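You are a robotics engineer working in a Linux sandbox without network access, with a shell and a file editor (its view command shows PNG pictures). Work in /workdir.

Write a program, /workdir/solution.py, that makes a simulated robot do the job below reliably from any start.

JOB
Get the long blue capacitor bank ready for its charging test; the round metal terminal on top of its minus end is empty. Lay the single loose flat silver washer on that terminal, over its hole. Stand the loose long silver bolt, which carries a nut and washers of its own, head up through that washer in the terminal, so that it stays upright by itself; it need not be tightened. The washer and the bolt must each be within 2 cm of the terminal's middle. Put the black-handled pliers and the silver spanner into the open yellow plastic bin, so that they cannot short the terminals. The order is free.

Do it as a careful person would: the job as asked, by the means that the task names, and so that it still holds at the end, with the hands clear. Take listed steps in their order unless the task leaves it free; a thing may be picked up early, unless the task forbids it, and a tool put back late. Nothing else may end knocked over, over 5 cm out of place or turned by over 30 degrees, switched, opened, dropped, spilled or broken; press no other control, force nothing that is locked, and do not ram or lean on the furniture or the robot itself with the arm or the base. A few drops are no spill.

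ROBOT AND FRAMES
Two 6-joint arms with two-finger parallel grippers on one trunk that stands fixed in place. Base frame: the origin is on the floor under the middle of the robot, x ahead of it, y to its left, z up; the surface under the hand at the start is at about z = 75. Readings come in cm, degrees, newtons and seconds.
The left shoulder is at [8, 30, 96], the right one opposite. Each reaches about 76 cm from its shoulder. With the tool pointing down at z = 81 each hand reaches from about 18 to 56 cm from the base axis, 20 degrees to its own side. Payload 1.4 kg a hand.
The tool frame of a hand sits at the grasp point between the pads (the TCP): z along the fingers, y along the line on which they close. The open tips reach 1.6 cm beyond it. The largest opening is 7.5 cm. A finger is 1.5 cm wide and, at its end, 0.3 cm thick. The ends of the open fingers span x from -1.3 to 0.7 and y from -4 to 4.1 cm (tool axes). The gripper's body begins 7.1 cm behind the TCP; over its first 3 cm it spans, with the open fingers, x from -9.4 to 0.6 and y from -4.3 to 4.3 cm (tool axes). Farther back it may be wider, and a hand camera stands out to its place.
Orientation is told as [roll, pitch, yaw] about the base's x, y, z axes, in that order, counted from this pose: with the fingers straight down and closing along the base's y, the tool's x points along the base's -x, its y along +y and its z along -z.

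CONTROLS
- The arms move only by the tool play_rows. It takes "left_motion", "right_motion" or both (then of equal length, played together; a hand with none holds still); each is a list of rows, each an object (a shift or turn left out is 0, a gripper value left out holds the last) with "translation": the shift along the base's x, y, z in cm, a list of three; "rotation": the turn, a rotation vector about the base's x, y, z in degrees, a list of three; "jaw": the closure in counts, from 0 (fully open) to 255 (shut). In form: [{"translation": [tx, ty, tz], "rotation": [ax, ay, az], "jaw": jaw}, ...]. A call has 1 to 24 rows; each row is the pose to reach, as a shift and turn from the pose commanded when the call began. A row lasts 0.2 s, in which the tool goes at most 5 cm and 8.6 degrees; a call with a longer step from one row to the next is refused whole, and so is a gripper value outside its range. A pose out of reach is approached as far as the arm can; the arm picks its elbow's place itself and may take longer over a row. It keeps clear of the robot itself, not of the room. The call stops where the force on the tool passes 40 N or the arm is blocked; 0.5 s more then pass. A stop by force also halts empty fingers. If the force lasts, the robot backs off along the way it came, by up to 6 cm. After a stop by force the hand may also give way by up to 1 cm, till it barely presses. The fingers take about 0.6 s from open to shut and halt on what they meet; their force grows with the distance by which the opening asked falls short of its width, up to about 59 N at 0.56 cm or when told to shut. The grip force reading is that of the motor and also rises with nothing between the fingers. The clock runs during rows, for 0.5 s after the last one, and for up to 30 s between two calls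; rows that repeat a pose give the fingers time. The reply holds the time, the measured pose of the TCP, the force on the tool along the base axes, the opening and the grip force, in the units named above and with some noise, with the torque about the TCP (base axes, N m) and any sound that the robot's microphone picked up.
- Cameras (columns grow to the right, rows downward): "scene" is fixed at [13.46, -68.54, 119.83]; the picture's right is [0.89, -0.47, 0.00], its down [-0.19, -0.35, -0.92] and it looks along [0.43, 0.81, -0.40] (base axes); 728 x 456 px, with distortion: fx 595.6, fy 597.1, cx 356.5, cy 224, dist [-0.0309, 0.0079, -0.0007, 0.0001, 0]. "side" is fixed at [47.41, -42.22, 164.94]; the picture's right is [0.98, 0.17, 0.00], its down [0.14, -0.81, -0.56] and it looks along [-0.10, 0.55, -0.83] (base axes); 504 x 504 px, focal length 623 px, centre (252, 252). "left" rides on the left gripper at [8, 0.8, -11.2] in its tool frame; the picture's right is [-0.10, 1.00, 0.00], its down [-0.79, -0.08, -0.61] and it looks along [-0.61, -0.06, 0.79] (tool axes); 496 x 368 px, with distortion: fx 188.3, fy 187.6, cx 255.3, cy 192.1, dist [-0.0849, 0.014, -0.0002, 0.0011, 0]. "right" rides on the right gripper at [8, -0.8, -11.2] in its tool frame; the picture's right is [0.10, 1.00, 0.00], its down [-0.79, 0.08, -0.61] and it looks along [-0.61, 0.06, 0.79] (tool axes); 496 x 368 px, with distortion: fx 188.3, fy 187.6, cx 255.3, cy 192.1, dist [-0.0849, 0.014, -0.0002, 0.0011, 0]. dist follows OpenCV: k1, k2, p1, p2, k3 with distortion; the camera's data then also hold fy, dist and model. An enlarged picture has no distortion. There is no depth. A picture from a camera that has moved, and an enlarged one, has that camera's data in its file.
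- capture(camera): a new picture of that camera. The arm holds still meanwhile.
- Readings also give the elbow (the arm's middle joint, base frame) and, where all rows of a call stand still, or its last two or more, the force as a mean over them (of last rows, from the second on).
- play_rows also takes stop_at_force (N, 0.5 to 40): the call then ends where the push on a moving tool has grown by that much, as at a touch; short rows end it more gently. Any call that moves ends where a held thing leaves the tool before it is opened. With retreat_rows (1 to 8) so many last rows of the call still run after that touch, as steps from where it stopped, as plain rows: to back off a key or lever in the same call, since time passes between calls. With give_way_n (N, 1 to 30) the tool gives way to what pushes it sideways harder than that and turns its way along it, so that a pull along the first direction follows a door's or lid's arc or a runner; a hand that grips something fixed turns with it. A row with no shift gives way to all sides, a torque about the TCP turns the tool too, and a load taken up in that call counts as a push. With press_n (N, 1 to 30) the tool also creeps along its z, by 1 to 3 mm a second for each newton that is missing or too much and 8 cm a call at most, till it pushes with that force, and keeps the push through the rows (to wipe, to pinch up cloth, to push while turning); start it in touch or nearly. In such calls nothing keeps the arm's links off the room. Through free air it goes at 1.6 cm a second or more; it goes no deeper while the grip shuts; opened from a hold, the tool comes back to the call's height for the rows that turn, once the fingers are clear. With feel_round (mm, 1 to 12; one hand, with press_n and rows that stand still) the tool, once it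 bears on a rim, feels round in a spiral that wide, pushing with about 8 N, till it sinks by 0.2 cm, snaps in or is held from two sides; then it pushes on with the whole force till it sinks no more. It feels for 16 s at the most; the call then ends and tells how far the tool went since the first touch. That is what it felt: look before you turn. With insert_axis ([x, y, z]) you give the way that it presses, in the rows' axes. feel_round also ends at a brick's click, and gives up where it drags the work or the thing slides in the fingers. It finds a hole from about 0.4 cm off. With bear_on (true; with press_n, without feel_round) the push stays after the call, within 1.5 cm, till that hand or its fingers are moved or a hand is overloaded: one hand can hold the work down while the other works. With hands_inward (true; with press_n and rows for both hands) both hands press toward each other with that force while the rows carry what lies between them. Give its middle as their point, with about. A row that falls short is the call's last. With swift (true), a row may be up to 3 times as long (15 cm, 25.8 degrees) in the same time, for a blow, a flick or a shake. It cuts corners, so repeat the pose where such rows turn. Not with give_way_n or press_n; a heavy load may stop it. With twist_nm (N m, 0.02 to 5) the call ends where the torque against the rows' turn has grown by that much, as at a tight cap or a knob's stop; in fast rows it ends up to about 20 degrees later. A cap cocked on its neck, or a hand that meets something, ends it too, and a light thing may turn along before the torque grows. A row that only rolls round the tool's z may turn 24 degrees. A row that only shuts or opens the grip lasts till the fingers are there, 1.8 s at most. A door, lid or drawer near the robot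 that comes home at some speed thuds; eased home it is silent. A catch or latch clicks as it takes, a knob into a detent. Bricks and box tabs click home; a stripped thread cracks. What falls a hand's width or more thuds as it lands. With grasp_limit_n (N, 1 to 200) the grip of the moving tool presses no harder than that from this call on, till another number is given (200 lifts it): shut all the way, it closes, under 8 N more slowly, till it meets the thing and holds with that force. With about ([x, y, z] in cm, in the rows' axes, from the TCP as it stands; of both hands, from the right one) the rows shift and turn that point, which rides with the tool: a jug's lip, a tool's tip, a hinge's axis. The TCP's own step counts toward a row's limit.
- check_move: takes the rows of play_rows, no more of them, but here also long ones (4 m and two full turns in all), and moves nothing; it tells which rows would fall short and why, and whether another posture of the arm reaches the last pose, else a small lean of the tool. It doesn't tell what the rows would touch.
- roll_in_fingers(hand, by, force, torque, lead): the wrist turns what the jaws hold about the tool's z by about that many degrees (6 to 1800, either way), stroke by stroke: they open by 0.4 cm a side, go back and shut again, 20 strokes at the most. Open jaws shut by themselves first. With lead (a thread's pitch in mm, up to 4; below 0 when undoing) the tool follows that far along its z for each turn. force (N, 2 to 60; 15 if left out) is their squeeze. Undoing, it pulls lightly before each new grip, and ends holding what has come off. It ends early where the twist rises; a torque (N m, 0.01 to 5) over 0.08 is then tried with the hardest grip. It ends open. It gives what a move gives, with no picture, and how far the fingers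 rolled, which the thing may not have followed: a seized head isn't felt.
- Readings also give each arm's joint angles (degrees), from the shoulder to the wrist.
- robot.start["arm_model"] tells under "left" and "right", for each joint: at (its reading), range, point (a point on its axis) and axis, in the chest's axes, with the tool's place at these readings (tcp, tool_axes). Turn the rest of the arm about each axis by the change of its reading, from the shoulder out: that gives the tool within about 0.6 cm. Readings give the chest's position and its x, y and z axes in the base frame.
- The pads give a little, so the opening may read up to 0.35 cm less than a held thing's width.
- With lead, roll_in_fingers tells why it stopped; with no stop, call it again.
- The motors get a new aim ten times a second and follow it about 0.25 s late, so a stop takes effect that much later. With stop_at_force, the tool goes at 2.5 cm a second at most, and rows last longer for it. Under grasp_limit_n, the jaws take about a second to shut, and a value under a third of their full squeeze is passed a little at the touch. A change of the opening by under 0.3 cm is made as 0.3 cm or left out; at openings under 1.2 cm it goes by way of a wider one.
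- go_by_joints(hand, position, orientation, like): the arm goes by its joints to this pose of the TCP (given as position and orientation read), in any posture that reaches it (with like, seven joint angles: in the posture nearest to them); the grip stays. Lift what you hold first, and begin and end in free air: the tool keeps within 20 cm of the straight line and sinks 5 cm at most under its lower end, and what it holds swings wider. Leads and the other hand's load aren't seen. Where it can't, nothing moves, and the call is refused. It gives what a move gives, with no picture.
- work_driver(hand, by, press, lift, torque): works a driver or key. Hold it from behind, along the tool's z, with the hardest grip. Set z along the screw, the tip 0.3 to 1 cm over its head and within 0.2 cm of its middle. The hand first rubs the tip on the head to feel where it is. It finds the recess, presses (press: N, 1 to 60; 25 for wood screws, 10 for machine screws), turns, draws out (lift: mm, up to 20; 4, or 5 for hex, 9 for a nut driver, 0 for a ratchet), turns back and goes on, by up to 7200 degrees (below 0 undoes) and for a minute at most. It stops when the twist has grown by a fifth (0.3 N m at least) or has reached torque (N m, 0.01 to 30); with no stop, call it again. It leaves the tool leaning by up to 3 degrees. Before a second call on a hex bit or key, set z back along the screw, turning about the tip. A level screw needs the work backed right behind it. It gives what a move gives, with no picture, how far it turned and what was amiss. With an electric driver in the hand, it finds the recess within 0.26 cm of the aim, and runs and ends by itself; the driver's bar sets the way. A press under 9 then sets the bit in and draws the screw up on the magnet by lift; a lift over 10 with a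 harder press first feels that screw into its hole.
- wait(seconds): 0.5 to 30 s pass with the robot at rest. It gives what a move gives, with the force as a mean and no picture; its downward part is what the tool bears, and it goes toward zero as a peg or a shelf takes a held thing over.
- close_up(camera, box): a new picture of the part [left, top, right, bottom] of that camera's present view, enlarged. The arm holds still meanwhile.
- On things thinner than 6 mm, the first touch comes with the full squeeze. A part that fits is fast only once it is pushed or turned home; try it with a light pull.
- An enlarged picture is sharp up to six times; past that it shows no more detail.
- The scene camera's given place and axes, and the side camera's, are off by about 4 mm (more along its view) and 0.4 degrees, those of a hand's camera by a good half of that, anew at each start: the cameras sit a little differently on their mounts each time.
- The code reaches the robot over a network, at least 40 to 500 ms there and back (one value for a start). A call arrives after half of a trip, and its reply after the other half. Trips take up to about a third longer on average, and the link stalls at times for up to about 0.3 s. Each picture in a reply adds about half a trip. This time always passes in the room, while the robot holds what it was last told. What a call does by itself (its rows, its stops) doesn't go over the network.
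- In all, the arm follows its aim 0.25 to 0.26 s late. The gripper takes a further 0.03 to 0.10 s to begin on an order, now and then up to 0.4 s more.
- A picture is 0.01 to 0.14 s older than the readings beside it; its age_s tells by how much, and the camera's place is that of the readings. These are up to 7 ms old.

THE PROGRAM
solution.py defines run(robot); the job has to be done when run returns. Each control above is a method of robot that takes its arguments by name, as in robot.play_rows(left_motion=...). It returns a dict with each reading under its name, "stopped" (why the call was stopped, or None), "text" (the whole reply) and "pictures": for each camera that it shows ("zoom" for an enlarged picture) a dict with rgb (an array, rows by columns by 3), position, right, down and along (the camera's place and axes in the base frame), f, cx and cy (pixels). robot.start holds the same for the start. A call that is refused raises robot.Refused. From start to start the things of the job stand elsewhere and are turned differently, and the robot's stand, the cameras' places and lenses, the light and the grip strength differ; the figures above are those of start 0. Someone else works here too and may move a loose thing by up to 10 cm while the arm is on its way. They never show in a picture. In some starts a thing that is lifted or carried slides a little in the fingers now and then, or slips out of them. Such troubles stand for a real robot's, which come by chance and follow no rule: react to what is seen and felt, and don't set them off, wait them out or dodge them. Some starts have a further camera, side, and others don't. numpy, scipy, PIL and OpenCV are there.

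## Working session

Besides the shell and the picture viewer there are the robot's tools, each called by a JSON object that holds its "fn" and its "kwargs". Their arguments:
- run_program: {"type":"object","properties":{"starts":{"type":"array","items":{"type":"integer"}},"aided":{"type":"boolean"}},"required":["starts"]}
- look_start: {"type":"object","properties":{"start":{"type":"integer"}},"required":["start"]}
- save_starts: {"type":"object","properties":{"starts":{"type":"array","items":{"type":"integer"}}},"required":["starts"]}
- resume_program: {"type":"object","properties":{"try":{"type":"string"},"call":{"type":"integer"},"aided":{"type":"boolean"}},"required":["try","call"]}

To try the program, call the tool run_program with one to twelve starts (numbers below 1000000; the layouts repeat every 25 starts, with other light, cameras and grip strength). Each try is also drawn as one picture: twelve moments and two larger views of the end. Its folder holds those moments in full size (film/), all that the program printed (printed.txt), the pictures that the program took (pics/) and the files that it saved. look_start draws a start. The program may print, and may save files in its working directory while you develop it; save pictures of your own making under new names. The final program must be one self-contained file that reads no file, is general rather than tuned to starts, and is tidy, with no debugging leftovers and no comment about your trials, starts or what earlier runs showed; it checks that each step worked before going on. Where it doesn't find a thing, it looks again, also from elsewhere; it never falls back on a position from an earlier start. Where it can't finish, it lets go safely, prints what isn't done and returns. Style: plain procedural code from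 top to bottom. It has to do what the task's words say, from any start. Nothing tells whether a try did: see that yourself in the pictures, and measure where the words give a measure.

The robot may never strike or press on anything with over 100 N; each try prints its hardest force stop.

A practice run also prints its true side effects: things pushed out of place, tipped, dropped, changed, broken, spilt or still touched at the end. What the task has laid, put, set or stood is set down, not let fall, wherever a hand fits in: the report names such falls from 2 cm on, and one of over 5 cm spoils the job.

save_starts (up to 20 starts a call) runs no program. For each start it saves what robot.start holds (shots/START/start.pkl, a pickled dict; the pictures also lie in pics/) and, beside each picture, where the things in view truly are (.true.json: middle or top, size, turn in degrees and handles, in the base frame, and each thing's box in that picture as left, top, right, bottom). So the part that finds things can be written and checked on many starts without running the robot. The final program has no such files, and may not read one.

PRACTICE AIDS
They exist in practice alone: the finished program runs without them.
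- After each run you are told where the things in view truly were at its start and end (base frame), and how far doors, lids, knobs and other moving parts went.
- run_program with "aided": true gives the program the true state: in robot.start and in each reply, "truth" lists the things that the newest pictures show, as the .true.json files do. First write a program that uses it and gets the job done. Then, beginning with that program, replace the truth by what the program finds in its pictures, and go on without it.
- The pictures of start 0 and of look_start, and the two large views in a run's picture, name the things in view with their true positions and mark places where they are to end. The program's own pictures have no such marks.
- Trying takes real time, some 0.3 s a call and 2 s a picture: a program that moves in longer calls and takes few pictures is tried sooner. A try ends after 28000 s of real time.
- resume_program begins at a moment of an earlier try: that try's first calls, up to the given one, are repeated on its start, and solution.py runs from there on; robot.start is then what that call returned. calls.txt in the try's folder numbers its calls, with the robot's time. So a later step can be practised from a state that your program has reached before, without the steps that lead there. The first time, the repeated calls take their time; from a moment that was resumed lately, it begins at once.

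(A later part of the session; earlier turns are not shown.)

```bash
cd /workdir && cat src/g_plan.py src/h_room.py src/i_see.py
```

```text
# ---------------------------------------------------------------- room to move

def spaced(*corners):
    """Points along a line through some corners, less than a centimetre apart."""
    return polyline(corners, np.int32(np.linalg.norm(np.diff(corners, axis=0), axis=1) / 0.9) + 1)


def rectangle(back, front, half_width, z):
    return spaced(*[(x, y * half_width, z) for x, y in ((back, -1), (front, -1), (front, 1), (back, 1), (back, -1))])


def hand_points(width):
    """Points on the edges of the gripper and its camera, all but the fingertips."""
    z, back, thick = FINGER[1:].T
    finger = spaced(*stacked(back, width / 2 + thick, z), *stacked(TIP[0], width / 2 + thick, z)[::-1])
    upright = spaced((-9.4, 4.3, -6.5), (-9.4, 4.3, -9.3), (-9.4, 3.0, -12.4), (-7.3, 3.0, -15.0))
    camera = [spaced((7.2, y, -12.5), (8.7, y, -11.0), (10.2, y, -12.5)) for y in (-1.9, 0.0, 1.9)]
    return np.vstack([*mirrored(finger, upright), rectangle(-9.4, 0.6, 4.3, -6.5), rectangle(-9.4, 0.6, 4.3, -9.3)[::2],
                      spaced((-1.4, 0, -12.7), (8.0, 0, -12.7)), *camera])


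def obstacles(room, without=None):
    """Boxes, as a pose with the low and the high corner, round the tall things on the bench."""
    boxes = [(values_pose(thing.values), *box) for thing in (room.bank, room.bin, room.bolt)
             if thing is not without and thing.values is not None for box in thing.solids]
    return [(invert(pose), np.add(low, high) / 2, np.subtract(high, low) / 2) for pose, low, high in boxes]


def clearance(points, boxes):
    gaps = []
    for back, middle, half in boxes:
        beyond = np.abs(points @ back[1].T + (back[0] - middle)) - half
        gaps.append(np.sqrt((np.maximum(beyond, 0) ** 2).sum(-1).min(-1)))
    return np.min(gaps, axis=0)


def tightness(hand, pose, points, boxes):
    """About 1 where the points pass an obstacle by 1 cm or a joint is 4 degrees from its limit; less is better."""
    gaps = stacked(clearance(placed(pose, points), boxes), reach_margin(hand, pose) / 4)
    wrist = (rough_joints(hand, pose)[..., 4:] - hand.zeros[4:]) / [60, 200]
    return np.exp((1 - np.maximum(gaps, -2)) / 0.4).sum(-1) + (wrist ** 2).sum(-1)


def choose(cost, ranges):
    """The values with the least cost, by several random searches side by side, and that cost.

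    Each range is: lowest, highest, preferred value, and the departure from it that costs 1.
    """
    random = np.random.default_rng(0)
    low, high, preferred, slack = np.array(ranges, float).T
    count = 4 * np.count_nonzero(high > low)
    trials = random.uniform(low, high, (count, 60, len(low)))
    for spread in np.geomspace(0.25, 0.01, count // 2 + 4):
        costs = cost(np.vstack(trials).T).reshape(count, -1) + (((trials - preferred) / slack) ** 2).sum(2)
        best = trials[np.arange(count), costs.argmin(1)]
        steps = random.normal(size=(count, 16, len(low))) * (random.random((count, 16, len(low))) < 0.5)
        trials = np.clip(best[:, None] + spread * (high - low) * steps, low, high)
        trials[:, 0] = best
    values = best[costs.min(1).argmin()]
    return values, cost(values[:, None])[0]


def vantage(hand, room, spot, swing=0.0):
    """A pose high up from which the hand's camera has a free view of a spot."""
    def pose(values):
        rotation = attitude(bearing(spot - hand.pivots[0]) + values[0], values[1])
        along = rotation[..., 2]
        return spot + along * (max(CRUISE, spot[2] + 9) - spot[2]) / along[..., 2:], rotation

    def cost(values):
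        lens = compose(pose(values), hand.camera)[0]
        sight = np.linspace(spot + 0.5 * UP, lens, 40, axis=1)[:, 3:]
        return tightness(hand, pose(values), hand_points(FULL_OPENING), boxes) + 4 * (clearance(sight, boxes) < 0.6)

    boxes = obstacles(room)
    values, tight = choose(cost, [(-100, 100, swing, 40), (-15, 50, 0, 30)])
    if tight > 9:
        raise NoWay(f"the {hand.name} hand cannot look there")
    return pose(values)


def grip_pose(thing, values):
    """The tool's pose in a thing's frame, for a shift along the thing, a yaw, a pitch, a roll and a skew."""
    shift, yaw, pitch, roll, skew = values
    yaw = np.round(yaw / thing.symmetry) * thing.symmetry + skew
    behind = thing.behind * swung(yaw)[..., 0]
    return by_tip(stacked(shift, 0, thing.grip_height) - behind, attitude(yaw, pitch, roll))


def rest_pose(thing, values):
    """A thing's pose on its target, for the place of its middle, the gap under it, a yaw, a pitch and a roll."""
    x, y, gap, yaw, pitch, roll = values
    rotation = swung(yaw, pitch, roll)
    middle = rotation @ thing.middle
    position = stacked(x - middle[..., 0], y - middle[..., 1],
                       thing.target.floor + gap - (rotation[..., 2, :] @ thing.hull.T).min(-1))
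    return compose(values_pose(thing.target.values), (position, rotation))


def rest_tightness(hand, room, thing, grip, values):
    """How tight it is where a thing is set down and on the way there, and how far it has left to sink."""
    rest, boxes = rest_pose(thing, values), obstacles(room, thing)
    pose = compose(rest, grip)
    points, load = hand_points(thing.opening), placed(invert(grip), thing.hull)
    points = np.concatenate([np.broadcast_to(points, load.shape[:-2] + points.shape), load], axis=-2)
    sink = placed(rest, [thing.middle])[..., 0, 2] - thing.middle[2] + thing.hull[:, 2].min() - thing.target.values[2]
    return ((sink - thing.target.floor) / 1.2) ** 4 + sum(
        share * tightness(hand, raised(hand, pose, rise) if rise else pose, points, boxes)
        for rise, share in ((0, 1.0), (4, 0.3), (9, 0.3)))


def plan_grip(hand, room, thing):
    """The grip with which there is room both to take a thing and to set it down.

    Also gives its skew: the fingers turn the thing by that much as they shut.
    """
    def cost(values):
        pose = compose(values_pose(thing.values), grip_pose(thing, values[:5]))
        return (tightness(hand, pose, points, obstacles(room, thing))
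                + rest_tightness(hand, room, thing, grip_pose(thing, (*values[:4], 0)), values[5:]))

    points = np.vstack([hand_points(thing.opening), spaced(hand.camera[0], TIP)[:-3]])
    values, tight = choose(cost, thing.grips + thing.rests)
    if tight > 7:
        raise NoWay(f"there is no room to take the {thing.name}")
    return grip_pose(thing, values[:5]), values[4]


def plan_rest(hand, room, thing):
    """The pose in which the held thing is best set down."""
    values, tight = choose(lambda values: rest_tightness(hand, room, thing, thing.grip, values), thing.rests)
    if tight > 7:
        raise NoWay(f"there is no room to set the {thing.name} down")
    return rest_pose(thing, values)


# ---------------------------------------------------------------- what is known of the things

def make_thing(name, outline, hull, **known):
    """The hull is a set of points round the thing, in its own frame."""
    low, high = hull.min(0), hull.max(0)
    return SimpleNamespace(name=name, outline=outline, hull=hull, middle=(low + high) / 2, height=-low[2],
                           radius=np.linalg.norm(high - low) / 2 + 1.0, values=None, grip=None, **known)


def block_points(back, front, half_width, low, high):
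    return np.vstack([rectangle(back, front, half_width, z) for z in (low, high)])


def make_room():
    """Grips and rests are the ranges that choose() may use; see grip_pose() and rest_pose()."""
    fixed, any_yaw, upright = (0, 0, 0, 1), (-210, 210, 0, 9999), ((0, 0, 0, 1),) * 2
    room = SimpleNamespace(views=[])
    room.bank = SimpleNamespace(values=None, solids=[((-18.7, -3.1, 0), (18.7, 3.1, 13.4)), ((-18.3, -1.5, 0), (-15.3, 1.5, 19))])
    room.bin = make_thing(
        "bin", bin_outline, block_points(-11.5, 11.5, 7.2, 0, 12.3), clear=0.3, twist=3, floor=0.3,
        solids=[((-11.6, -7.3, 0), (-10.1, 7.3, 12.3)),
                ((11.1, -7.3, 0), (11.6, 7.3, 6.9)), ((-11.6, 6.8, 0), (11.6, 7.3, 12.3)), ((-11.6, -7.3, 0), (11.6, -6.8, 12.3)),
                ((11.1, 5.9, 0), (11.6, 7.3, 12.3)), ((11.1, -7.3, 0), (11.6, -5.9, 12.3))])
    room.terminal = make_thing(
        "terminal", terminal_outline, block_points(-1.1, 1.1, 1.1, -0.8, 0), clear=0.4, twist=0,
        headings=[0], floor=0.0)
    room.terminal.height = 14.3
    room.spanner = make_thing(
        "spanner", spanner_outline, block_points(-8.7, 8.7, 1.5, -0.4, 0.4), clear=0.32, twist=6,
        headings=range(0, 360, 4), target=room.bin, symmetry=180, grip_height=0.05, behind=0.0, press=1.5, tolerance=(0.2, 0.2),
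        opening=3.2, width=(0.8, 2.4), force=200,
        grips=[(-4, 4, 0, 3), any_yaw, (0, 38, 8, 30), (-8, 8, 0, 6), (-10, 10, 0, 10)],
        rests=[(-2, 2, 0, 5), (-4.5, 4.5, 3.5, 3), (0, 1, 0, 0.5), any_yaw, (-9, 9, 0, 5), (-14, 14, 0, 20)])
    room.pliers = make_thing(
        "pliers", pliers_outline, np.vstack([block_points(-11.5, -4, 3.2, -0.6, 0.6), block_points(-4, 5, 1.3, -0.5, 0.5)]),
        clear=0.32, twist=6,
        headings=range(0, 360, 4), target=room.bin, symmetry=180, grip_height=-0.15, behind=0.0, press=1.0, tolerance=(0.2, 0.2),
        opening=4.0, width=(1.8, 3.2), force=200,
        grips=[(-1.6, -1.6, -1.6, 1), any_yaw, (0, 38, 8, 30), (-8, 8, 0, 8), (-14, 14, 0, 14)],
        rests=[(-2, 2, 0, 5), (-2.5, 2.5, -1.5, 3), (0, 1.6, 0, 1.5), any_yaw, (-12, 12, 0, 9), (-8, 8, 0, 8)])
    room.washer = make_thing(
        "washer", washer_outline, block_points(-1.2, 1.2, 1.2, -WASHER_HEIGHT, 0), clear=0.36, twist=0,
        headings=[0], target=room.terminal, symmetry=1, grip_height=0.2, behind=0.25, press=2.2, tolerance=(0.06, 0.12),
        opening=3.3, width=(2.1, 2.6), force=12,
        grips=[fixed, any_yaw, (10, 38, 10, 15), fixed, fixed], rests=[*upright, fixed, any_yaw, *upright])
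    room.bolt = make_thing(
        "bolt", bolt_outline, block_points(-1.35, 1.35, 1.35, 0, 6.8), clear=0.4, twist=35,
        headings=[0], target=room.terminal, symmetry=60, grip_height=6.35, behind=0.4, press=0.0, tolerance=(0.06, 0.12),
        opening=3.0, width=(1.0, 1.5), force=200, solids=[((-1.35, -1.35, 0), (1.35, 1.35, 6.8))],
        grips=[fixed, any_yaw, (10, 35, 10, 15), fixed, fixed], rests=[*upright, fixed, any_yaw, *upright])
    return room


# ---------------------------------------------------------------- finding things

def middle_of(thing, values):
    return placed(values_pose(values), [thing.middle])[0]


def spread(thing, slack, tilt=0.0):
    """How far each of a thing's values may be off, when its place may be off by the slack."""
    return [slack, slack, min(slack, 0.3), tilt, tilt, slack * thing.twist, 3.0 * (thing.outline is pliers_outline)]


def measure(hand, thing, values, slack, tilt=0.0, doubt=1.0):
    """Takes a close picture and fits a thing there. Gives its values, or None if too little of it shows."""
    view = look(hand, middle_of(thing, values), thing.radius + 2 * slack)
    values, share = fit_outline([view], thing.outline, values, spread(thing, slack, tilt))
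    return values if share > thing.clear * doubt else None


def map_room(room, views):
    """Places the bank and the bin, by their colours."""
    room.views = views
    score, values = footprint(views, blue, (37.4, 6.2, 13.6))
    if score > 0.15:
        room.bank.values = values + [0, 0, 0, 0, 0, 180 * (heading(values[5])[1] > 0), 0]
    score, values = footprint(views, yellow, (23.0, 14.5, 12.3))
    if score > 0.3:
        nearest = sorted(views, key=lambda view: np.linalg.norm(view.position - values[:3]))[:8]
        fits = [fit_outline(nearest, bin_outline, values + [0, 0, 0, 0, 0, flip, 0], spread(room.bin, 1.0)) for flip in (0, 180)]
        room.bin.values = max(fits, key=lambda fit: fit[1])[0]


def guesses(hand, room, thing):
    """Places where a thing may be, the likeliest first. When they run out, the hand looks round for more."""
    if thing.values is None:
        places = [values for _, values in search(room.views, thing)[:2]]
    else:
        places = [thing.values]
    yield from places
    hint = places[0] if thing.values is not None or room.terminal.values is None else room.terminal.values
    spots = [np.array([x, y, BENCH]) for x in (34, 52) for y in range(-32, 49, 16) if y * hand.side > -20]
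    for spot in [np.r_[hint[:2], BENCH]] + sorted(spots, key=lambda spot: np.linalg.norm(spot[:2] - hint[:2])):
        views = []
        for swing in (-30, 30):
            try:
                travel(hand, vantage(hand, room, spot + thing.height * UP, swing))
            except NoWay:
                continue
            views.append(look(hand, spot + thing.height * UP, 13 + thing.radius))
        if views:
            yield from (values for _, values in search(views, thing)[:2])


def find(hand, room, thing):
    """Makes sure where a thing is, with a close picture from above."""
    for guess in guesses(hand, room, thing):
        try:
            travel(hand, vantage(hand, room, middle_of(thing, guess)))
        except NoWay:
            continue
        values = measure(hand, thing, guess, 0.5)
        if values is not None:
            thing.values = values
            return
    raise Failed(f"the {thing.name} is not to be seen")


# ---------------------------------------------------------------- taking and setting down

def follow(hand, thing, slack):
    values = measure(hand, thing, thing.values, slack, doubt=0.6 + 0.6 * slack)
    if values is None:
        raise Failed(f"the {thing.name} is no longer where it was")
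    thing.values = values


def check_grip(hand, thing):
    """Sees that a thing is in the fingers, and how it sits there."""
    if not thing.width[0] < opening(hand) < thing.width[1]:
        raise Failed(f"the {thing.name} is not in the fingers")
    come_to_rest(hand)
    tool = tool_pose(hand)
    thing.values = pose_values(compose(tool, invert(thing.grip)), thing.values[6])
    values = measure(hand, thing, thing.values, 0.06 * thing.radius, 0.04, doubt=0.8)
    if values is not None:
        thing.values, thing.grip = values, compose(invert(values_pose(values)), tool)


def take(hand, room, thing):
    find(hand, room, thing)
    thing.grip, skew = plan_grip(hand, room, thing)
    set_jaw(hand, thing.opening)
    travel(hand, raised(hand, compose(values_pose(thing.values), thing.grip), 5))
    for slack, rise, tries in ((0.4, 1.8, 2), (0.15, 0, 6), (0.1, 0, 6)):
        follow(hand, thing, slack)
        pose = compose(values_pose(thing.values), thing.grip)
        settle(hand, (pose[0] + rise * UP, pose[1]), tries=tries, tolerance=thing.tolerance)
    move(hand, (pose[0] - thing.press * UP, pose[1]), step=0.3)
    hand.load = thing
    if thing.force > 20:
        set_jaw(hand, thing.width[1], 5)
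    set_jaw(hand, 0, 5)
    set_jaw(hand, 0, thing.force)
    thing.values[5] += skew
    thing.grip = compose(invert(values_pose(thing.values)), tool_pose(hand))
    check_grip(hand, thing)
    move(hand, *climb(hand, tool_pose(hand), tool_pose(hand)[0][2] + 3)[1:], step=0.7)
    check_grip(hand, thing)


def let_go(hand):
    """Opens the fingers a little and takes the hand straight up."""
    set_jaw(hand, min(opening(hand) + 1.3, FULL_OPENING))
    hand.load = None
    path = climb(hand, tool_pose(hand), CRUISE)
    move(hand, *path[1:3], step=1.0)
    move(hand, *path[3:])


def stow(hand, room, tool):
    """Puts a tool into the bin."""
    take(hand, room, tool)
    rest = plan_rest(hand, room, tool)
    travel(hand, raised(hand, compose(rest, tool.grip), 15), step=2.5)
    check_grip(hand, tool)
    follow(hand, room.bin, 0.4)
    rest = plan_rest(hand, room, tool)
    pose = compose(rest, tool.grip)
    path = climb(hand, pose, pose[0][2] + 14)[::-1]
    settle(hand, path[0], tolerance=(0.25, 0.5), tries=2)
    move(hand, *path[1:], (pose[0] - 0.8 * UP, pose[1]), step=1.0)
    check_grip(hand, tool)
    let_go(hand)
```

```bash
cd /workdir && cat dev/dbg.py dev/h.py dev/f1.py dev/plantest.py dev/e7.py dev/lib.py tools/v.py mk.sh; cat layouts.py | head -40
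```

```text
import pickle,os
_print=print
def print(*a):
    with open('log.txt','a') as f:_print(*a,file=f)
    if a and str(a[0]).startswith(('FAILED','Not')):_print(*a)
LOG=[];TAG=[''];CALLS=[0];FITS=[]
_look=look
def look(hand,target=None,radius=0.0,tag=None):
    v=_look(hand,target,radius);v.tag=tag or TAG[0];v.target=target;v.fits=[];v.call=CALLS[0];v.truth=TRUTH[0];LOG.append(v);return v
_fit=fit_outline
def fit_outline(views,outline,start,spread,masked=True):
    x,q=_fit(views,outline,start,spread,masked)
    for v in views:
        if hasattr(v,'fits'):v.fits.append((outline.__name__,x,q,project(v,outline(x,v).mean(1))))
    return x,q
TRUTH=[None]
class Counted:
    def __init__(s,r):s.r=r;s.start=r.start;s.Refused=r.Refused
    def __getattr__(s,k):
        f=getattr(s.r,k)
        def g(**a):
            CALLS[0]+=1;o=f(**a)
            if o.get('truth'):TRUTH[0]=o['truth']
            if o.get('stopped') or 'hear' in o.get('text','') :print('   call',CALLS[0],k,'stopped:',o.get('stopped'))
            return o
        return g
def truth(robot,name):
    for t in (TRUTH[0] or [])+robot.start.get('truth',[]):
        if t['name']==name:return t
def bare(h):return SimpleNamespace(**{k:x for k,x in vars(h).items() if k not in('robot','reading')})
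def save(robot,**extra):
    out=[]
    for v in LOG:
        d=dict(vars(v));h=d.pop('hand');d['hand']=bare(h) if h else None
        out.append(SimpleNamespace(**d))
    pickle.dump(dict(views=out,truth=robot.start.get('truth'),**extra),open('log.pkl','wb'))
def checkpoint(name,hands,**state):
    print('checkpoint',name,'call',CALLS[0]);pickle.dump(([bare(h) for h in hands],state,CALLS[0]),open(name+'.pkl','wb'))
def restore(robot,path):
    hands,state,CALLS[0]=pickle.load(open(path,'rb'))
    r=robot.wait(seconds=.5)
    for h in hands:h.robot=robot;h.reading=r
    return hands,state
np.set_printoptions(precision=2,suppress=True,linewidth=200)
def run(robot):
    robot=Counted(robot);ROBOT[0]=robot
    try:go(robot)
    finally:save(robot)
ROBOT=[None]
NAMES=dict(washer='washer',bolt='minus terminal bolt',pliers='pliers',spanner='spanner',bin='parts bin',terminal='supercapacitor bank')
_measure=measure
def measure(hand,thing,values,*a,**k):
    TAG[0]=thing.name;n=len(LOG);out=_measure(hand,thing,values,*a,**k);f=LOG[-1].fits[-1]
    t=truth(ROBOT[0],NAMES[thing.name])
    print(' ',CALLS[0],thing.name,'ok  ' if out is not None else 'MISS','%.2f'%f[2],f[1],'d',(f[1]-values)[[0,1,2,5]],'w',opening(hand),'tip',placed(tool_pose(hand),[TIP])[0],*((t['centre'],t['yaw'],t['tilt']) if t else()))
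    TAG[0]='';return out
_choose=choose
def choose(cost,ranges):
    out=_choose(cost,ranges)
    if len(ranges)>2:print('  plan',np.round(out[0],1),'%.1f'%out[1])
    return out
def prepare(robot):
    hands=[make_hand(robot,n) for n in('left','right')];views=[];TAG[0]='survey'
    for h in hands:move(h,raised(h,tool_pose(h),11))
    park(hands[1])
    for h in hands:views+=survey(h)
    print('matches',calibrate(hands,views))
    room=make_room();map_room(room,views);print('bank',room.bank.values,'bin',room.bin.values)
    return hands,room
def ck(name,hands,room):
    r=SimpleNamespace(**vars(room));r.views=[SimpleNamespace(**{**vars(v),'hand':v.hand.name}) for v in room.views]
    checkpoint(name,[SimpleNamespace(**{**vars(h),'load':h.load and h.load.name}) for h in hands],views=r.views,things={k:(t.values,getattr(t,'grip',None)) for k,t in vars(room).items() if k!='views'})
def rs(robot,path):
    hands,st=restore(robot,path);room=make_room()
    for k,(v,g) in st['things'].items():getattr(room,k).values=None if v is None else np.r_[v,0][:7];getattr(room,k).grip=g
    for h in hands:h.load=h.load and getattr(room,h.load)
    for v in st['views']:v.hand=hands[v.hand=='right']
    room.views=st['views'];return hands,room
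def go(robot):
    hands,room=prepare(robot);L,R=hands;ck('mapped',hands,room)
    for tool in(room.spanner,room.pliers):
        for k in range(3):
            try:stow(R,room,tool);break
            except Failed as e:print('FAILED',e);let_go(R)
    park(R);ck('tools',hands,room)
exec(open('/workdir/dev/lib.py').read())
import json,time
def scene(s):
    T={}
    for f in glob.glob(f'/workdir/shots/{s}/pics/*.true.json'):
        for t in json.load(open(f))['things']: T[t['name']]=t
    rb=SimpleNamespace(start=pickle.load(open(f'/workdir/shots/{s}/start.pkl','rb')))
    room=make_room();c=lambda n:np.array(T[n]['centre']);y=lambda n:T[n]['yaw']
    room.bank.values=np.r_[c('supercapacitor bank')[:2],75,0,0,y('supercapacitor bank')]
    room.bin.values=np.r_[c('parts bin')[:2],75,0,0,y('parts bin')-90]
    room.washer.values=np.r_[c('washer')[:2],75.25,0,0,0]
    room.terminal.values=np.r_[c('washer')[:2]+[-7.2,8.25],89.3,0,0,0]
    room.bolt.values=np.r_[c('minus terminal bolt')[:2],75,0,0,s*7]
    room.spanner.values=np.r_[c('spanner')[:2],75.4,0,0,y('spanner')]
    room.pliers.values=np.r_[(c('pliers')+3.65*heading(y('pliers'))+heading(y('pliers')+90))[:2],75.6,0,0,y('pliers')]
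    for k,t in vars(room).items():
        if k!='views':t.values=np.r_[t.values,0]
    return room,make_hand(rb,'left'),make_hand(rb,'right')
_choose=choose;LAST=[0]
def choose(cost,ranges):
    LAST[0]=_choose(cost,ranges);return LAST[0]
if __name__=='__main__':
  for name in sys.argv[1].split(','):
    for s in eval(sys.argv[2]):
        room,L,R=scene(s);th=getattr(room,name);h=R if name in('pliers','spanner') else L
        t=time.time()
        try:th.grip,_=plan_grip(h,room,th)
        except Failed as e:print(s,e,LAST[0]);continue
        v=LAST[0];t=time.time()-t
        p=compose(values_pose(th.values),th.grip);bx=obstacles(room,th)
        rest=rest_pose(th,v[0][5:]);q=compose(rest,grip_pose(th,(*v[0][:4],0)))
        print(name,s,np.round(v[0],1),'%.1f | pick clear %.1f reach %.0f | rest clear %.1f load %.1f reach %.0f'%(v[1],clearance(placed(p,hand_points(th.opening)),bx),reach_margin(h,p),clearance(placed(q,hand_points(th.opening)),bx),clearance(placed(rest,th.hull),bx),reach_margin(h,q)),'sink %.1f'%(placed(rest,[th.middle])[0,2]-75.3-th.height),'%.1fs'%t)
def go(robot):
    L=make_hand(robot,'left')
    move(L,(L.tcp+[0,0,6],L.tool),(np.array([L.tcp[0]-3,L.tcp[1],100]),attitude(0,8)))
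    TAG[0]='survey';views=survey(L);print(calibrate([L],views),L.offsets,L.sag,L.mount_shift)
    W=np.array(truth(robot,'washer')['centre']);B=np.array(truth(robot,'minus terminal bolt')['centre']);T=W+[-7.2,8.2,14.2];B[2]=75
    ok=lambda X,y,p:reach_margin(L,tip_pose(X,attitude(y,p)))>5
    pitch=next(p for p in range(11,50,3) if all(ok(X,-10,p) for X in(W,W+8*UP,T,T+4*UP)));print('pitch',pitch)
    R=attitude(-10,pitch);Rh=attitude(-10,max(pitch,30)+8);H=heading(-10)
    TAG[0]='term';set_jaw(L,3.3)
    move(L,tip_pose(T+[-4,-3,9],Rh),tip_pose(T+4*UP,R))
    t,q=see(L,terminal_outline,np.r_[T,0,0],[.5,.5,.4,.01,.01],3);print('term',t[:3]-T,t[3:],q);T=t[:3]
    TAG[0]='washer'
    move(L,tip_pose(np.r_[W[:2]-[3,0],T[2]+4],Rh),tip_pose(W+8*UP,R))
    w,q=see(L,washer_outline,np.r_[W+.15*UP,0,0],[.5,.5,.4,.01,.01],3);print('washer',w[:3]-W,q)
    for d in(2,.2):
        goal=tip_pose(w[:3]+d*UP-.25*H,R);move(L,goal,step=1);left=settle(L,goal,TIP,tries=4)
        w,q=see(L,washer_outline,w,[.15,.15,.15,.01,.01],2.5);print(d,'left',left,'washer',w[:3]-W,round(q,2),'tip-w',tip_now(L)-w[:3])
    move(L,tip_pose(w[:3]-2*UP-.25*H,R),step=.3)
    w,q=see(L,washer_outline,w,[.15,.15,.15,.01,.01],2.5);print('down',round(q,2),'tip-w',tip_now(L)-w[:3],L.reading['left_ft_force'])
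    print('width',set_jaw(L,0,5),set_jaw(L,0,12),L.reading['left_gripper_force'])
    w,q=see(L,washer_outline,w,[.25,.25,.15,.03,.03],2.5);print('washer',w[:3]-W,w[3:],round(q,2),'tip-w',tip_now(L)-w[:3])
    p,Q=tool_pose(L);held=Q.T@(w[:3]-p);print(held)
    move(L,(p+3*UP,Q),step=1);move(L,tip_pose(W+8*UP,R));p,Q=tool_pose(L)
    w,q=see(L,washer_outline,np.r_[p+Q@held,0,0],[.15,.15,.15,.05,.05],2.5);p,Q=tool_pose(L);held=Q.T@(w[:3]-p);print('held',held,w[3:],q,opening(L))
    move(L,tip_pose(np.r_[W[:2]-[3,0],T[2]+4],Rh),tip_pose(T+4*UP,R));TAG[0]='place'
    for d in(3,1.8):
        goal=tip_pose(T+(d+.25)*UP,R,held);move(L,goal,step=1);left=settle(L,goal,held,tries=2)
        v=look(L,T+d/2*UP,3);t,q=fit_outline([v],terminal_outline,np.r_[T,0,0],[.15,.15,.15,.01,.01]);p,Q=v.tool
        w,q2=fit_outline([v],washer_outline,np.r_[p+Q@held,0,0],[.1,.1,.1,.05,.05]);held=Q.T@(w[:3]-p)
        print(d,left,'term',t[:3]-T,round(q,2),'held',held,w[3:],round(q2,2))
        if q>.5:T=t[:3]
    for d in(.3,.05):
        goal=tip_pose(T+(d+.25)*UP,R,held);move(L,goal,step=.5);left=settle(L,goal,held,tries=6);print(d,left)
    look(L,T,2.5);set_jaw(L,3.3)
    w,q=see(L,washer_outline,np.r_[T+.25*UP,0,0],[.2,.2,.15,.03,.03],2.5);print('laid',w[:3]-T,w[3:],q)
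    p,Q=tool_pose(L);move(L,(p+4*UP,Q),step=1)
    w,q=see(L,washer_outline,np.r_[T+.25*UP,0,0],[.2,.2,.15,.03,.03],2.5);print('laid',w[:3]-T,w[3:],q)
    checkpoint('laid',[L],T=T,w=w,B=B,pitch=pitch)
    TAG[0]='bolt'
    pitch=next(p for p in range(11,50,3) if all(ok(X,-10,p) for X in(T+6*UP,T+10*UP)));print('pitch',pitch)
    move(L,tip_pose(T+[-3,0,8],Rh),tip_pose(B+22*UP,attitude(-40,pitch)),tip_pose(B+13*UP,attitude(-50,pitch)))
    b,q=see(L,bolt_outline,np.r_[B,0,0,0],[.4,.4,.25,.015,.015,20],4.5,B+4*UP);print('bolt',b[:3]-B,b[3:],q)
    yaw=(b[5]+30+80)%60-80;print('yaw',yaw);Rb=attitude(yaw,pitch)
    for d in(9,7.4,6.35):
        goal=tip_pose(b[:3]+d*tilted(b[3:5])-.4*heading(yaw),Rb);move(L,goal,step=1);left=settle(L,goal,TIP,tries=2 if d>8 else 6)
        b,q=see(L,bolt_outline,b,[.15,.15,.15,.01,.01,4],3.5,b[:3]+4*UP);print(d,left,'bolt',b[:3]-B,b[3:],round(q,2),'tip-head',tip_now(L)-b[:3]-6.2*tilted(b[3:5]))
    checkpoint('at_bolt',[L],T=T,w=w,b=b,pitch=pitch)
    print('width',set_jaw(L,1.9,5),set_jaw(L,0,5),set_jaw(L,0,200),L.reading['left_gripper_force'])
    b,q=see(L,bolt_outline,b,[.15,.15,.15,.03,.03,4],3.5,b[:3]+4*UP);print('bolt',b[:3]-B,b[3:],round(q,2),'tip-head',tip_now(L)-b[:3]-6.2*tilted(b[3:5]))
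    def in_hand(held):
        v=look(L,tool_pose(L)[0]-2.5*UP,4);p,Q=v.tool;a=Q@held[1]
        b,q=fit_outline([v],bolt_outline,np.r_[p+Q@held[0],a[:2]/a[2],bearing(-Q[:,0])+30],[.2,.2,.15,.03,.03,4])
        held=(Q.T@(b[:3]-p),Q.T@tilted(b[3:5]));print('held',*held,b[3:5],round(q,2),opening(L));return held
    p,Q=tool_pose(L);held=(Q.T@(b[:3]-p),Q.T@tilted(b[3:5]))
    move(L,(p+3*UP,Q),step=1);held=in_hand(held)
    move(L,tip_pose(np.r_[B[:2],T[2]+10],attitude(-30,pitch)),tip_pose(T+2.8*UP,attitude(-10,pitch),held[0]));held=in_hand(held)
    checkpoint('hover',[L],T=T,w=w,held=held,pitch=pitch)
import sys,pickle,glob,os
sys.path.insert(0,'/workdir/tools')
from mont import mont
src=''.join(open(f).read() for f in sorted(glob.glob('/workdir/src/[a-y]_*.py')))
exec(compile(src,'SRC','exec'))
open('/tmp/SRC.py','w').write(src)
np.set_printoptions(precision=2,suppress=True,linewidth=200)
def load(run):
    d=pickle.load(open(f'/workdir/runs/{run}/log.pkl','rb'))
    d['T']={t['name']:t for t in (d.get('truth') or [])}
    if run[:3] in('007','008'):
        for v in d['views']: v.centre=v.centre-0.5
    hs={}
    for v in d['views']:
        if v.hand is not None: v.hand=hs.setdefault(v.hand.name,v.hand)
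    d['hands']=hs
    return d
RUNS=['007_start1','007_start5','007_start6','008_start3','008_start8','008_start11','008_start14','008_start17']
def tagged(d,tag): return [v for v in d['views'] if v.tag==tag]

def show(ims,cols,w,labels=None,out='/workdir/pics/m.png'):
    ims=[np.ascontiguousarray(i[...,::-1] if i.ndim==3 else np.dstack([i]*3)) for i in ims]
    mont(ims,cols,w,out,labels)
def bright(v,g=0.55): return (255*(v.rgb/255.)**g).astype(np.uint8)
def dots(im,px,col=(255,0,0),r=1):
    for p in np.reshape(px,(-1,2)):
        if abs(p).max()<5000: cv2.circle(im,(int(round(p[0]*16)),int(round(p[1]*16))),int(r*16),col,-1,cv2.LINE_AA,4)
    return im
def cal(r): return pickle.load(open(f'/tmp/{r}.pkl','rb'))
# python3 tools/v.py cols width RUN:tag[,tag][:slice] ...
exec(open('/workdir/dev/lib.py').read())
cols,w=int(sys.argv[1]),int(sys.argv[2]);ims=[];lab=[]
for a in sys.argv[3:]:
    run,tags,*sl=a.split(':',2);d=load(run)
    vs=[v for v in d['views'] if v.tag in tags.split(',')]
    if sl: vs=eval('vs['+sl[0]+']')
    for v in vs:
        im=bright(v,.7)
        for k,f in enumerate(v.fits): dots(im,f[3][::2],[(255,0,0),(0,255,0),(255,0,255)][k%3],.9)
        ims.append(im);lab.append(f"{run[4:]} {v.tag} {v.call} "+' '.join('%.2f'%f[2] for f in v.fits))
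show(ims,cols,w,lab)
#!/bin/bash
cd /workdir; cat src/[a-y]_*.py dev/dbg.py dev/h.py dev/$1.py > solution.py
import json,glob,pickle
for s in range(25):
    T={}
    for f in glob.glob(f'shots/{s}/pics/*.true.json'):
        for t in json.load(open(f))['things']: T[t['name']]=t
    d=pickle.load(open(f'shots/{s}/start.pkl','rb'))
    def g(n):
        t=T.get(n)
        if not t: return '-'
        return '%5.1f %5.1f %4.1f y%4d t%d'%(*t['centre'],t['yaw'],t['tilt'])
    print(s,'side' if 'side' in d['pictures'] else '    ','|W',g('washer'),'|B',g('supercapacitor bank'),'|b',g('minus terminal bolt'),'|P',g('pliers'),'|S',g('spanner'),'|bin',g('parts bin'))
print()
for s in range(25):
    T={}
    for f in glob.glob(f'shots/{s}/pics/*.true.json'):
        for t in json.load(open(f))['things']: T[t['name']]=t
    d=pickle.load(open(f'shots/{s}/start.pkl','rb'))
    print(s,d['left_position'],d['right_position'],d['chest position'],d['pictures']['scene']['position'],d['pictures']['scene']['f'],d['pictures']['left']['f'],d['pictures']['left']['rgb'].shape,[T[n]['size'] for n in ['washer','supercapacitor bank','minus terminal bolt','pliers','spanner','parts bin']], T['washer']['foot_top_z'],len(T))
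```

```bash
cd /workdir && ls; ls shots | head -30; ls runs | tail -20; ls shots/0 shots/0/pics; cat shots/0/pics/*side.true.json | head -120
```

```text
dev
layouts.py
mk.sh
pics
runs
shots
solution.py
src
src_old1
start0
tools
0
1
10
11
12
13
14
15
16
17
18
19
2
20
21
22
23
24
3
4
5
6
7
8
9
009_start3
010_start1
011_start3
012_start1
012_start3
013_start1
014_start1
015_start1
016_start1
017_start1
018_start1
019_start1
020_start0
021_start1
022_start0
022_start1
022_start3
023_start0
023_start3
024_start0
shots/0:
pics
start.pkl

shots/0/pics:
000_left.json
000_left.png
000_left.true.json
000_right.json
000_right.png
000_right.true.json
000_scene.json
000_scene.png
000_scene.true.json
000_side.json
000_side.png
000_side.true.json
{"time_s": 0.0, "things": [{"name": "washer", "centre": [53.0, 10.0, 75.1], "size": [2.4, 2.4, 0.3], "yaw": -90.0, "tilt": 0, "foot_top_z": [75.0, 75.3], "box": [333, 297, 348, 310]}, {"name": "supercapacitor bank", "centre": [43.5, 34.9, 82.1], "size": [37.4, 6.2, 14.3], "yaw": -82.0, "tilt": 0, "foot_top_z": [75.0, 89.3], "box": [285, 65, 329, 265]}, {"name": "minus terminal bolt", "centre": [34.0, 25.0, 78.4], "size": [1.8, 1.8, 6.8], "yaw": -90.0, "tilt": 0, "foot_top_z": [75.0, 81.8], "box": [237, 189, 248, 211]}, {"name": "pliers", "centre": [38.8, 10.1, 75.6], "size": [16.4, 4.1, 1.2], "yaw": 81.0, "tilt": 0, "foot_top_z": [74.9, 76.2], "box": [243, 247, 265, 334]}, {"name": "parts bin", "centre": [53.9, -8.2, 81.2], "size": [15.0, 23.5, 12.5], "yaw": 91.0, "tilt": 0, "foot_top_z": [75.0, 87.5], "handles": [[65.3, -8.0, 81.5]], "box": [249, 316, 436, 471]}, {"name": "spanner", "centre": [36.0, -9.0, 75.4], "size": [17.4, 3.0, 0.9], "yaw": -90.0, "tilt": 1, "foot_top_z": [74.8, 75.9], "handles": [[35.9, -9.1, 75.4]], "box": [204, 341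, 232, 420]}, {"name": "minus terminal nut", "centre": [34.0, 25.0, 76.5], "handles": [[34.0, 25.0, 76.5]], "moves": "turns", "axis": [0.0, 0.0, 1.0], "pivot": [34.0, 25.0, 75.8], "now": 90.0, "shut_open": [0.0, 12470.0], "box": [239, 208, 247, 215]}, {"name": "minus terminal washer", "centre": [34.0, 25.0, 75.8], "moves": "slides", "axis": [0.0, 0.0, 1.0], "now": -0.02, "shut_open": [0.0, 4.3], "box": [235, 207, 251, 220]}, {"name": "marker pen", "centre": [47.0, -34.0, 75.9], "size": [13.5, 2.0, 1.8], "yaw": 7.0, "tilt": 0, "foot_top_z": [75.0, 76.8]}, {"name": "pen", "centre": [45.0, -41.0, 75.5], "size": [14.2, 1.2, 1.0], "yaw": -6.0, "tilt": 0, "foot_top_z": [75.0, 76.0]}, {"name": "glass fuse", "centre": [57.0, -23.5, 75.3], "size": [3.2, 0.6, 0.6], "yaw": -65.0, "tilt": 0, "foot_top_z": [75.0, 75.6]}, {"name": "plus terminal washer", "centre": [41.3, 50.6, 89.4], "moves": "slides", "axis": [0.0, 0.0, 1.0], "now": -0.0, "shut_open": [0.0, 2.7]}, {"name": "plus spring washer", "centre": [41.3, 50.6, 89.6], "moves": "slides", "axis": [0.0, 0.0, 1.0], "now": 0.03, "shut_open": [0.0, 2.8]}, {"name": "plus terminal nut", "centre": [41.3, 50.6, 90.0], "handles": [[41.3, 50.6, 90.0]], "moves": "turns", "axis": [0.0, 0.0, 1.0], "pivot": [41.3, 50.6, 89.3], "now": 90.0, "shut_open": [0.0, 7862.0]}, {"name": "plus terminal bolt", "centre": [41.3, 50.6, 91.1], "size": [1.8, 1.8, 5.2], "yaw": -82.0, "tilt": 0, "foot_top_z": [88.5, 93.7]}, {"name": "pliers handle", "centre": [36.7, 10.3, 75.6], "handles": [[34.2, 5.7, 75.6]], "moves": "turns", "axis": [0.0, -0.01, -1.0], "pivot": [38.4, 13.4, 74.9], "now": 5.0, "shut_open": [0.0, 34.0], "box": [214, 248, 270, 323]}]}
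```

View /workdir/start0/pics/000_side.png

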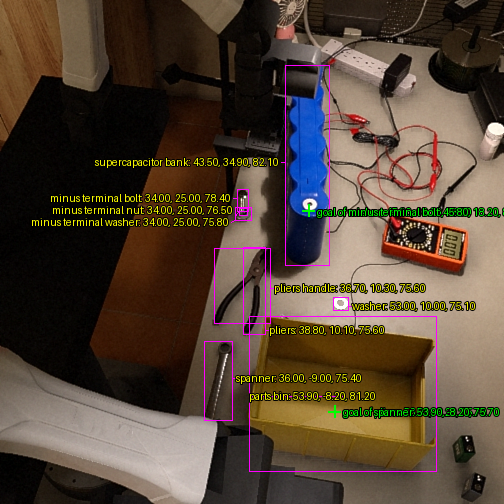

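```bash
cd /workdir && python3 layouts.py | head -25
```

```text
0 side |W  53.0  10.0 75.1 y -90 t0 |B  43.5  34.9 82.1 y -82 t0 |b  34.0  25.0 78.4 y -90 t0 |P  38.8  10.1 75.6 y  81 t0 |S  36.0  -9.0 75.4 y -90 t1 |bin  53.9  -8.2 81.2 y  91 t0
1 side |W  48.0   5.0 75.1 y -90 t0 |B  38.5  29.9 82.1 y -82 t0 |b  29.0  20.0 78.4 y -90 t0 |P  33.8   5.1 75.6 y  81 t0 |S  28.6 -18.1 75.4 y  84 t1 |bin  48.0 -17.0 81.2 y -90 t0
2 side |W  53.0   0.0 75.1 y -90 t0 |B  43.5  24.9 82.1 y -82 t0 |b  34.0  15.0 78.4 y -90 t0 |P  38.8   0.1 75.6 y  81 t0 |S  33.0 -19.7 75.4 y  85 t1 |bin  53.0 -22.0 81.2 y -90 t0
3 side |W  58.0  10.0 75.1 y -90 t0 |B  48.5  34.9 82.1 y -82 t0 |b  39.0  25.0 78.4 y -90 t0 |P  43.8  10.1 75.6 y  81 t0 |S  38.2 -10.0 75.4 y  83 t1 |bin  58.0 -12.0 81.2 y -90 t0
4 side |W  53.0   0.0 75.1 y -90 t0 |B  43.5  24.9 82.1 y -82 t0 |b  34.0  15.0 78.4 y -90 t0 |P  38.8   0.1 75.6 y  81 t0 |S  34.3 -20.0 75.4 y  75 t1 |bin  53.0 -22.0 81.2 y -90 t0
5 side |W  48.0  10.0 75.1 y -90 t0 |B  38.5  34.9 82.1 y -82 t0 |b  29.0  25.0 78.4 y -90 t0 |P  33.8  10.1 75.6 y  81 t0 |S  30.0 -14.0 75.4 y -85 t1 |bin  48.0 -12.0 81.2 y -90 t0
6 side |W  48.0   0.0 75.1 y -90 t0 |B  38.5  24.9 82.1 y -82 t0 |b  29.0  15.0 78.4 y -90 t0 |P  33.8   0.1 75.6 y  81 t0 |S  30.0 -29.9 75.4 y -75 t1 |bin  51.8 -19.4 81.2 y  81 t0
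7 side |W  53.0   0.0 75.1 y -90 t0 |B  43.5  24.9 82.1 y -82 t0 |b  34.0  15.0 78.4 y -90 t0 |P  38.8   0.1 75.6 y  81 t0 |S  37.9 -20.6 75.4 y -88 t1 |bin  56.2 -19.5 81.2 y -90 t0
8 side |W  53.0   5.0 75.1 y -90 t0 |B  43.5  29.9 82.1 y -82 t0 |b  34.0  20.0 78.4 y -90 t0 |P  33.7   6.5 75.6 y  90 t1 |S  35.6 -13.2 75.4 y  94 t1 |bin  54.3 -13.2 81.2 y  89 t0
9 side |W  48.0  10.0 75.1 y -90 t0 |B  38.5  34.9 82.1 y -82 t0 |b  29.0  25.0 78.4 y -90 t0 |P  31.4   6.2 75.6 y  76 t0 |S  30.9 -16.2 75.4 y 101 t1 |bin  48.0 -12.0 81.2 y -90 t0
10 side |W  53.0   5.0 75.1 y -90 t0 |B  43.5  29.9 82.1 y -82 t0 |b  34.0  20.0 78.4 y -90 t0 |P  38.8   5.1 75.6 y  81 t0 |S  34.3 -19.6 75.4 y -74 t1 |bin  53.0 -17.0 81.2 y -90 t0
11 side |W  53.0  10.0 75.1 y -90 t0 |B  43.5  34.9 82.1 y -82 t0 |b  34.0  25.0 78.4 y -90 t0 |P  38.8  10.1 75.6 y  81 t0 |S  34.8 -13.2 75.4 y  66 t1 |bin  53.0 -12.0 81.2 y -90 t0
12 side |W  48.0  10.0 75.1 y -90 t0 |B  38.5  34.9 82.1 y -82 t0 |b  29.0  25.0 78.4 y -90 t0 |P  33.8  10.1 75.6 y  81 t0 |S  29.9 -18.2 75.4 y -87 t1 |bin  48.0 -12.0 81.2 y -90 t0
13 side |W  48.0   5.0 75.1 y -90 t0 |B  38.5  29.9 82.1 y -82 t0 |b  29.0  20.0 78.4 y -90 t0 |P  33.8   5.1 75.6 y  81 t0 |S  29.6 -17.5 75.4 y -88 t1 |bin  46.5 -17.3 81.2 y -92 t0
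14 side |W  53.0   5.0 75.1 y -90 t0 |B  43.5  29.9 82.1 y -82 t0 |b  34.0  20.0 78.4 y -90 t0 |P  38.8   5.1 75.6 y  81 t0 |S  36.0 -14.0 75.4 y -90 t1 |bin  52.9 -14.7 81.2 y -96 t0
15 side |W  53.0   5.0 75.1 y -90 t0 |B  43.5  29.9 82.1 y -82 t0 |b  34.0  20.0 78.4 y -90 t0 |P  38.8   5.1 75.6 y  81 t0 |S  35.0 -14.8 75.4 y-111 t1 |bin  53.0 -17.0 81.2 y -90 t0
16 side |W  48.0   5.0 75.1 y -90 t0 |B  38.5  29.9 82.1 y -82 t0 |b  29.0  20.0 78.4 y -90 t0 |P  33.8   5.1 75.6 y  81 t0 |S  29.5 -19.1 75.4 y -94 t1 |bin  48.0 -17.0 81.2 y -90 t0
17 side |W  53.0   5.0 75.1 y -90 t0 |B  43.5  29.9 82.1 y -82 t0 |b  34.0  20.0 78.4 y -90 t0 |P  38.8   5.1 75.6 y  81 t0 |S  33.7 -22.5 75.4 y -82 t1 |bin  56.3 -15.7 81.2 y  81 t0
18 side |W  53.0   5.0 75.1 y -90 t0 |B  43.5  29.9 82.1 y -82 t0 |b  34.0  20.0 78.4 y -90 t0 |P  38.8   5.1 75.6 y  81 t0 |S  34.5 -20.3 75.4 y  95 t1 |bin  53.0 -17.0 81.2 y -90 t0
19 side |W  48.0  10.0 75.1 y -90 t0 |B  38.5  34.9 82.1 y -82 t0 |b  29.0  25.0 78.4 y -90 t0 |P  33.8  10.1 75.6 y  81 t0 |S  28.9 -12.7 75.4 y-102 t1 |bin  48.0 -12.0 81.2 y -90 t0
20 side |W  58.0  10.0 75.1 y -90 t0 |B  48.5  34.9 82.1 y -82 t0 |b  39.0  25.0 78.4 y -90 t0 |P  43.8  10.1 75.6 y  81 t0 |S  42.2 -13.7 75.4 y -93 t1 |bin  58.0 -12.0 81.2 y -90 t0
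21 side |W  48.0   5.0 75.1 y -90 t0 |B  38.5  29.9 82.1 y -82 t0 |b  29.0  20.0 78.4 y -90 t0 |P  33.8   5.1 75.6 y  81 t0 |S  29.6 -16.2 75.4 y  89 t1 |bin  48.0 -17.0 81.2 y -90 t0
22 side |W  48.0  10.0 75.1 y -90 t0 |B  38.5  34.9 82.1 y -82 t0 |b  29.0  25.0 78.4 y -90 t0 |P  33.8  10.1 75.6 y  81 t0 |S  31.2 -16.8 75.4 y -80 t1 |bin  48.0 -12.0 81.2 y -90 t0
23 side |W  53.0  10.0 75.1 y -90 t0 |B  43.5  34.9 82.1 y -82 t0 |b  34.0  25.0 78.4 y -90 t0 |P  38.8  10.1 75.6 y  81 t0 |S  34.2 -12.2 75.4 y 101 t1 |bin  55.3 -10.9 81.2 y -82 t0
24 side |W  48.0   5.0 75.1 y -90 t0 |B  38.5  29.9 82.1 y -82 t0 |b  29.0  20.0 78.4 y -90 t0 |P  33.8   5.1 75.6 y  81 t0 |S  31.9 -17.4 75.4 y  99 t1 |bin  48.3 -15.0 81.2 y -88 t0Exception ignored on flushing sys.stdout:
BrokenPipeError: [Errno 32] Broken pipe
```

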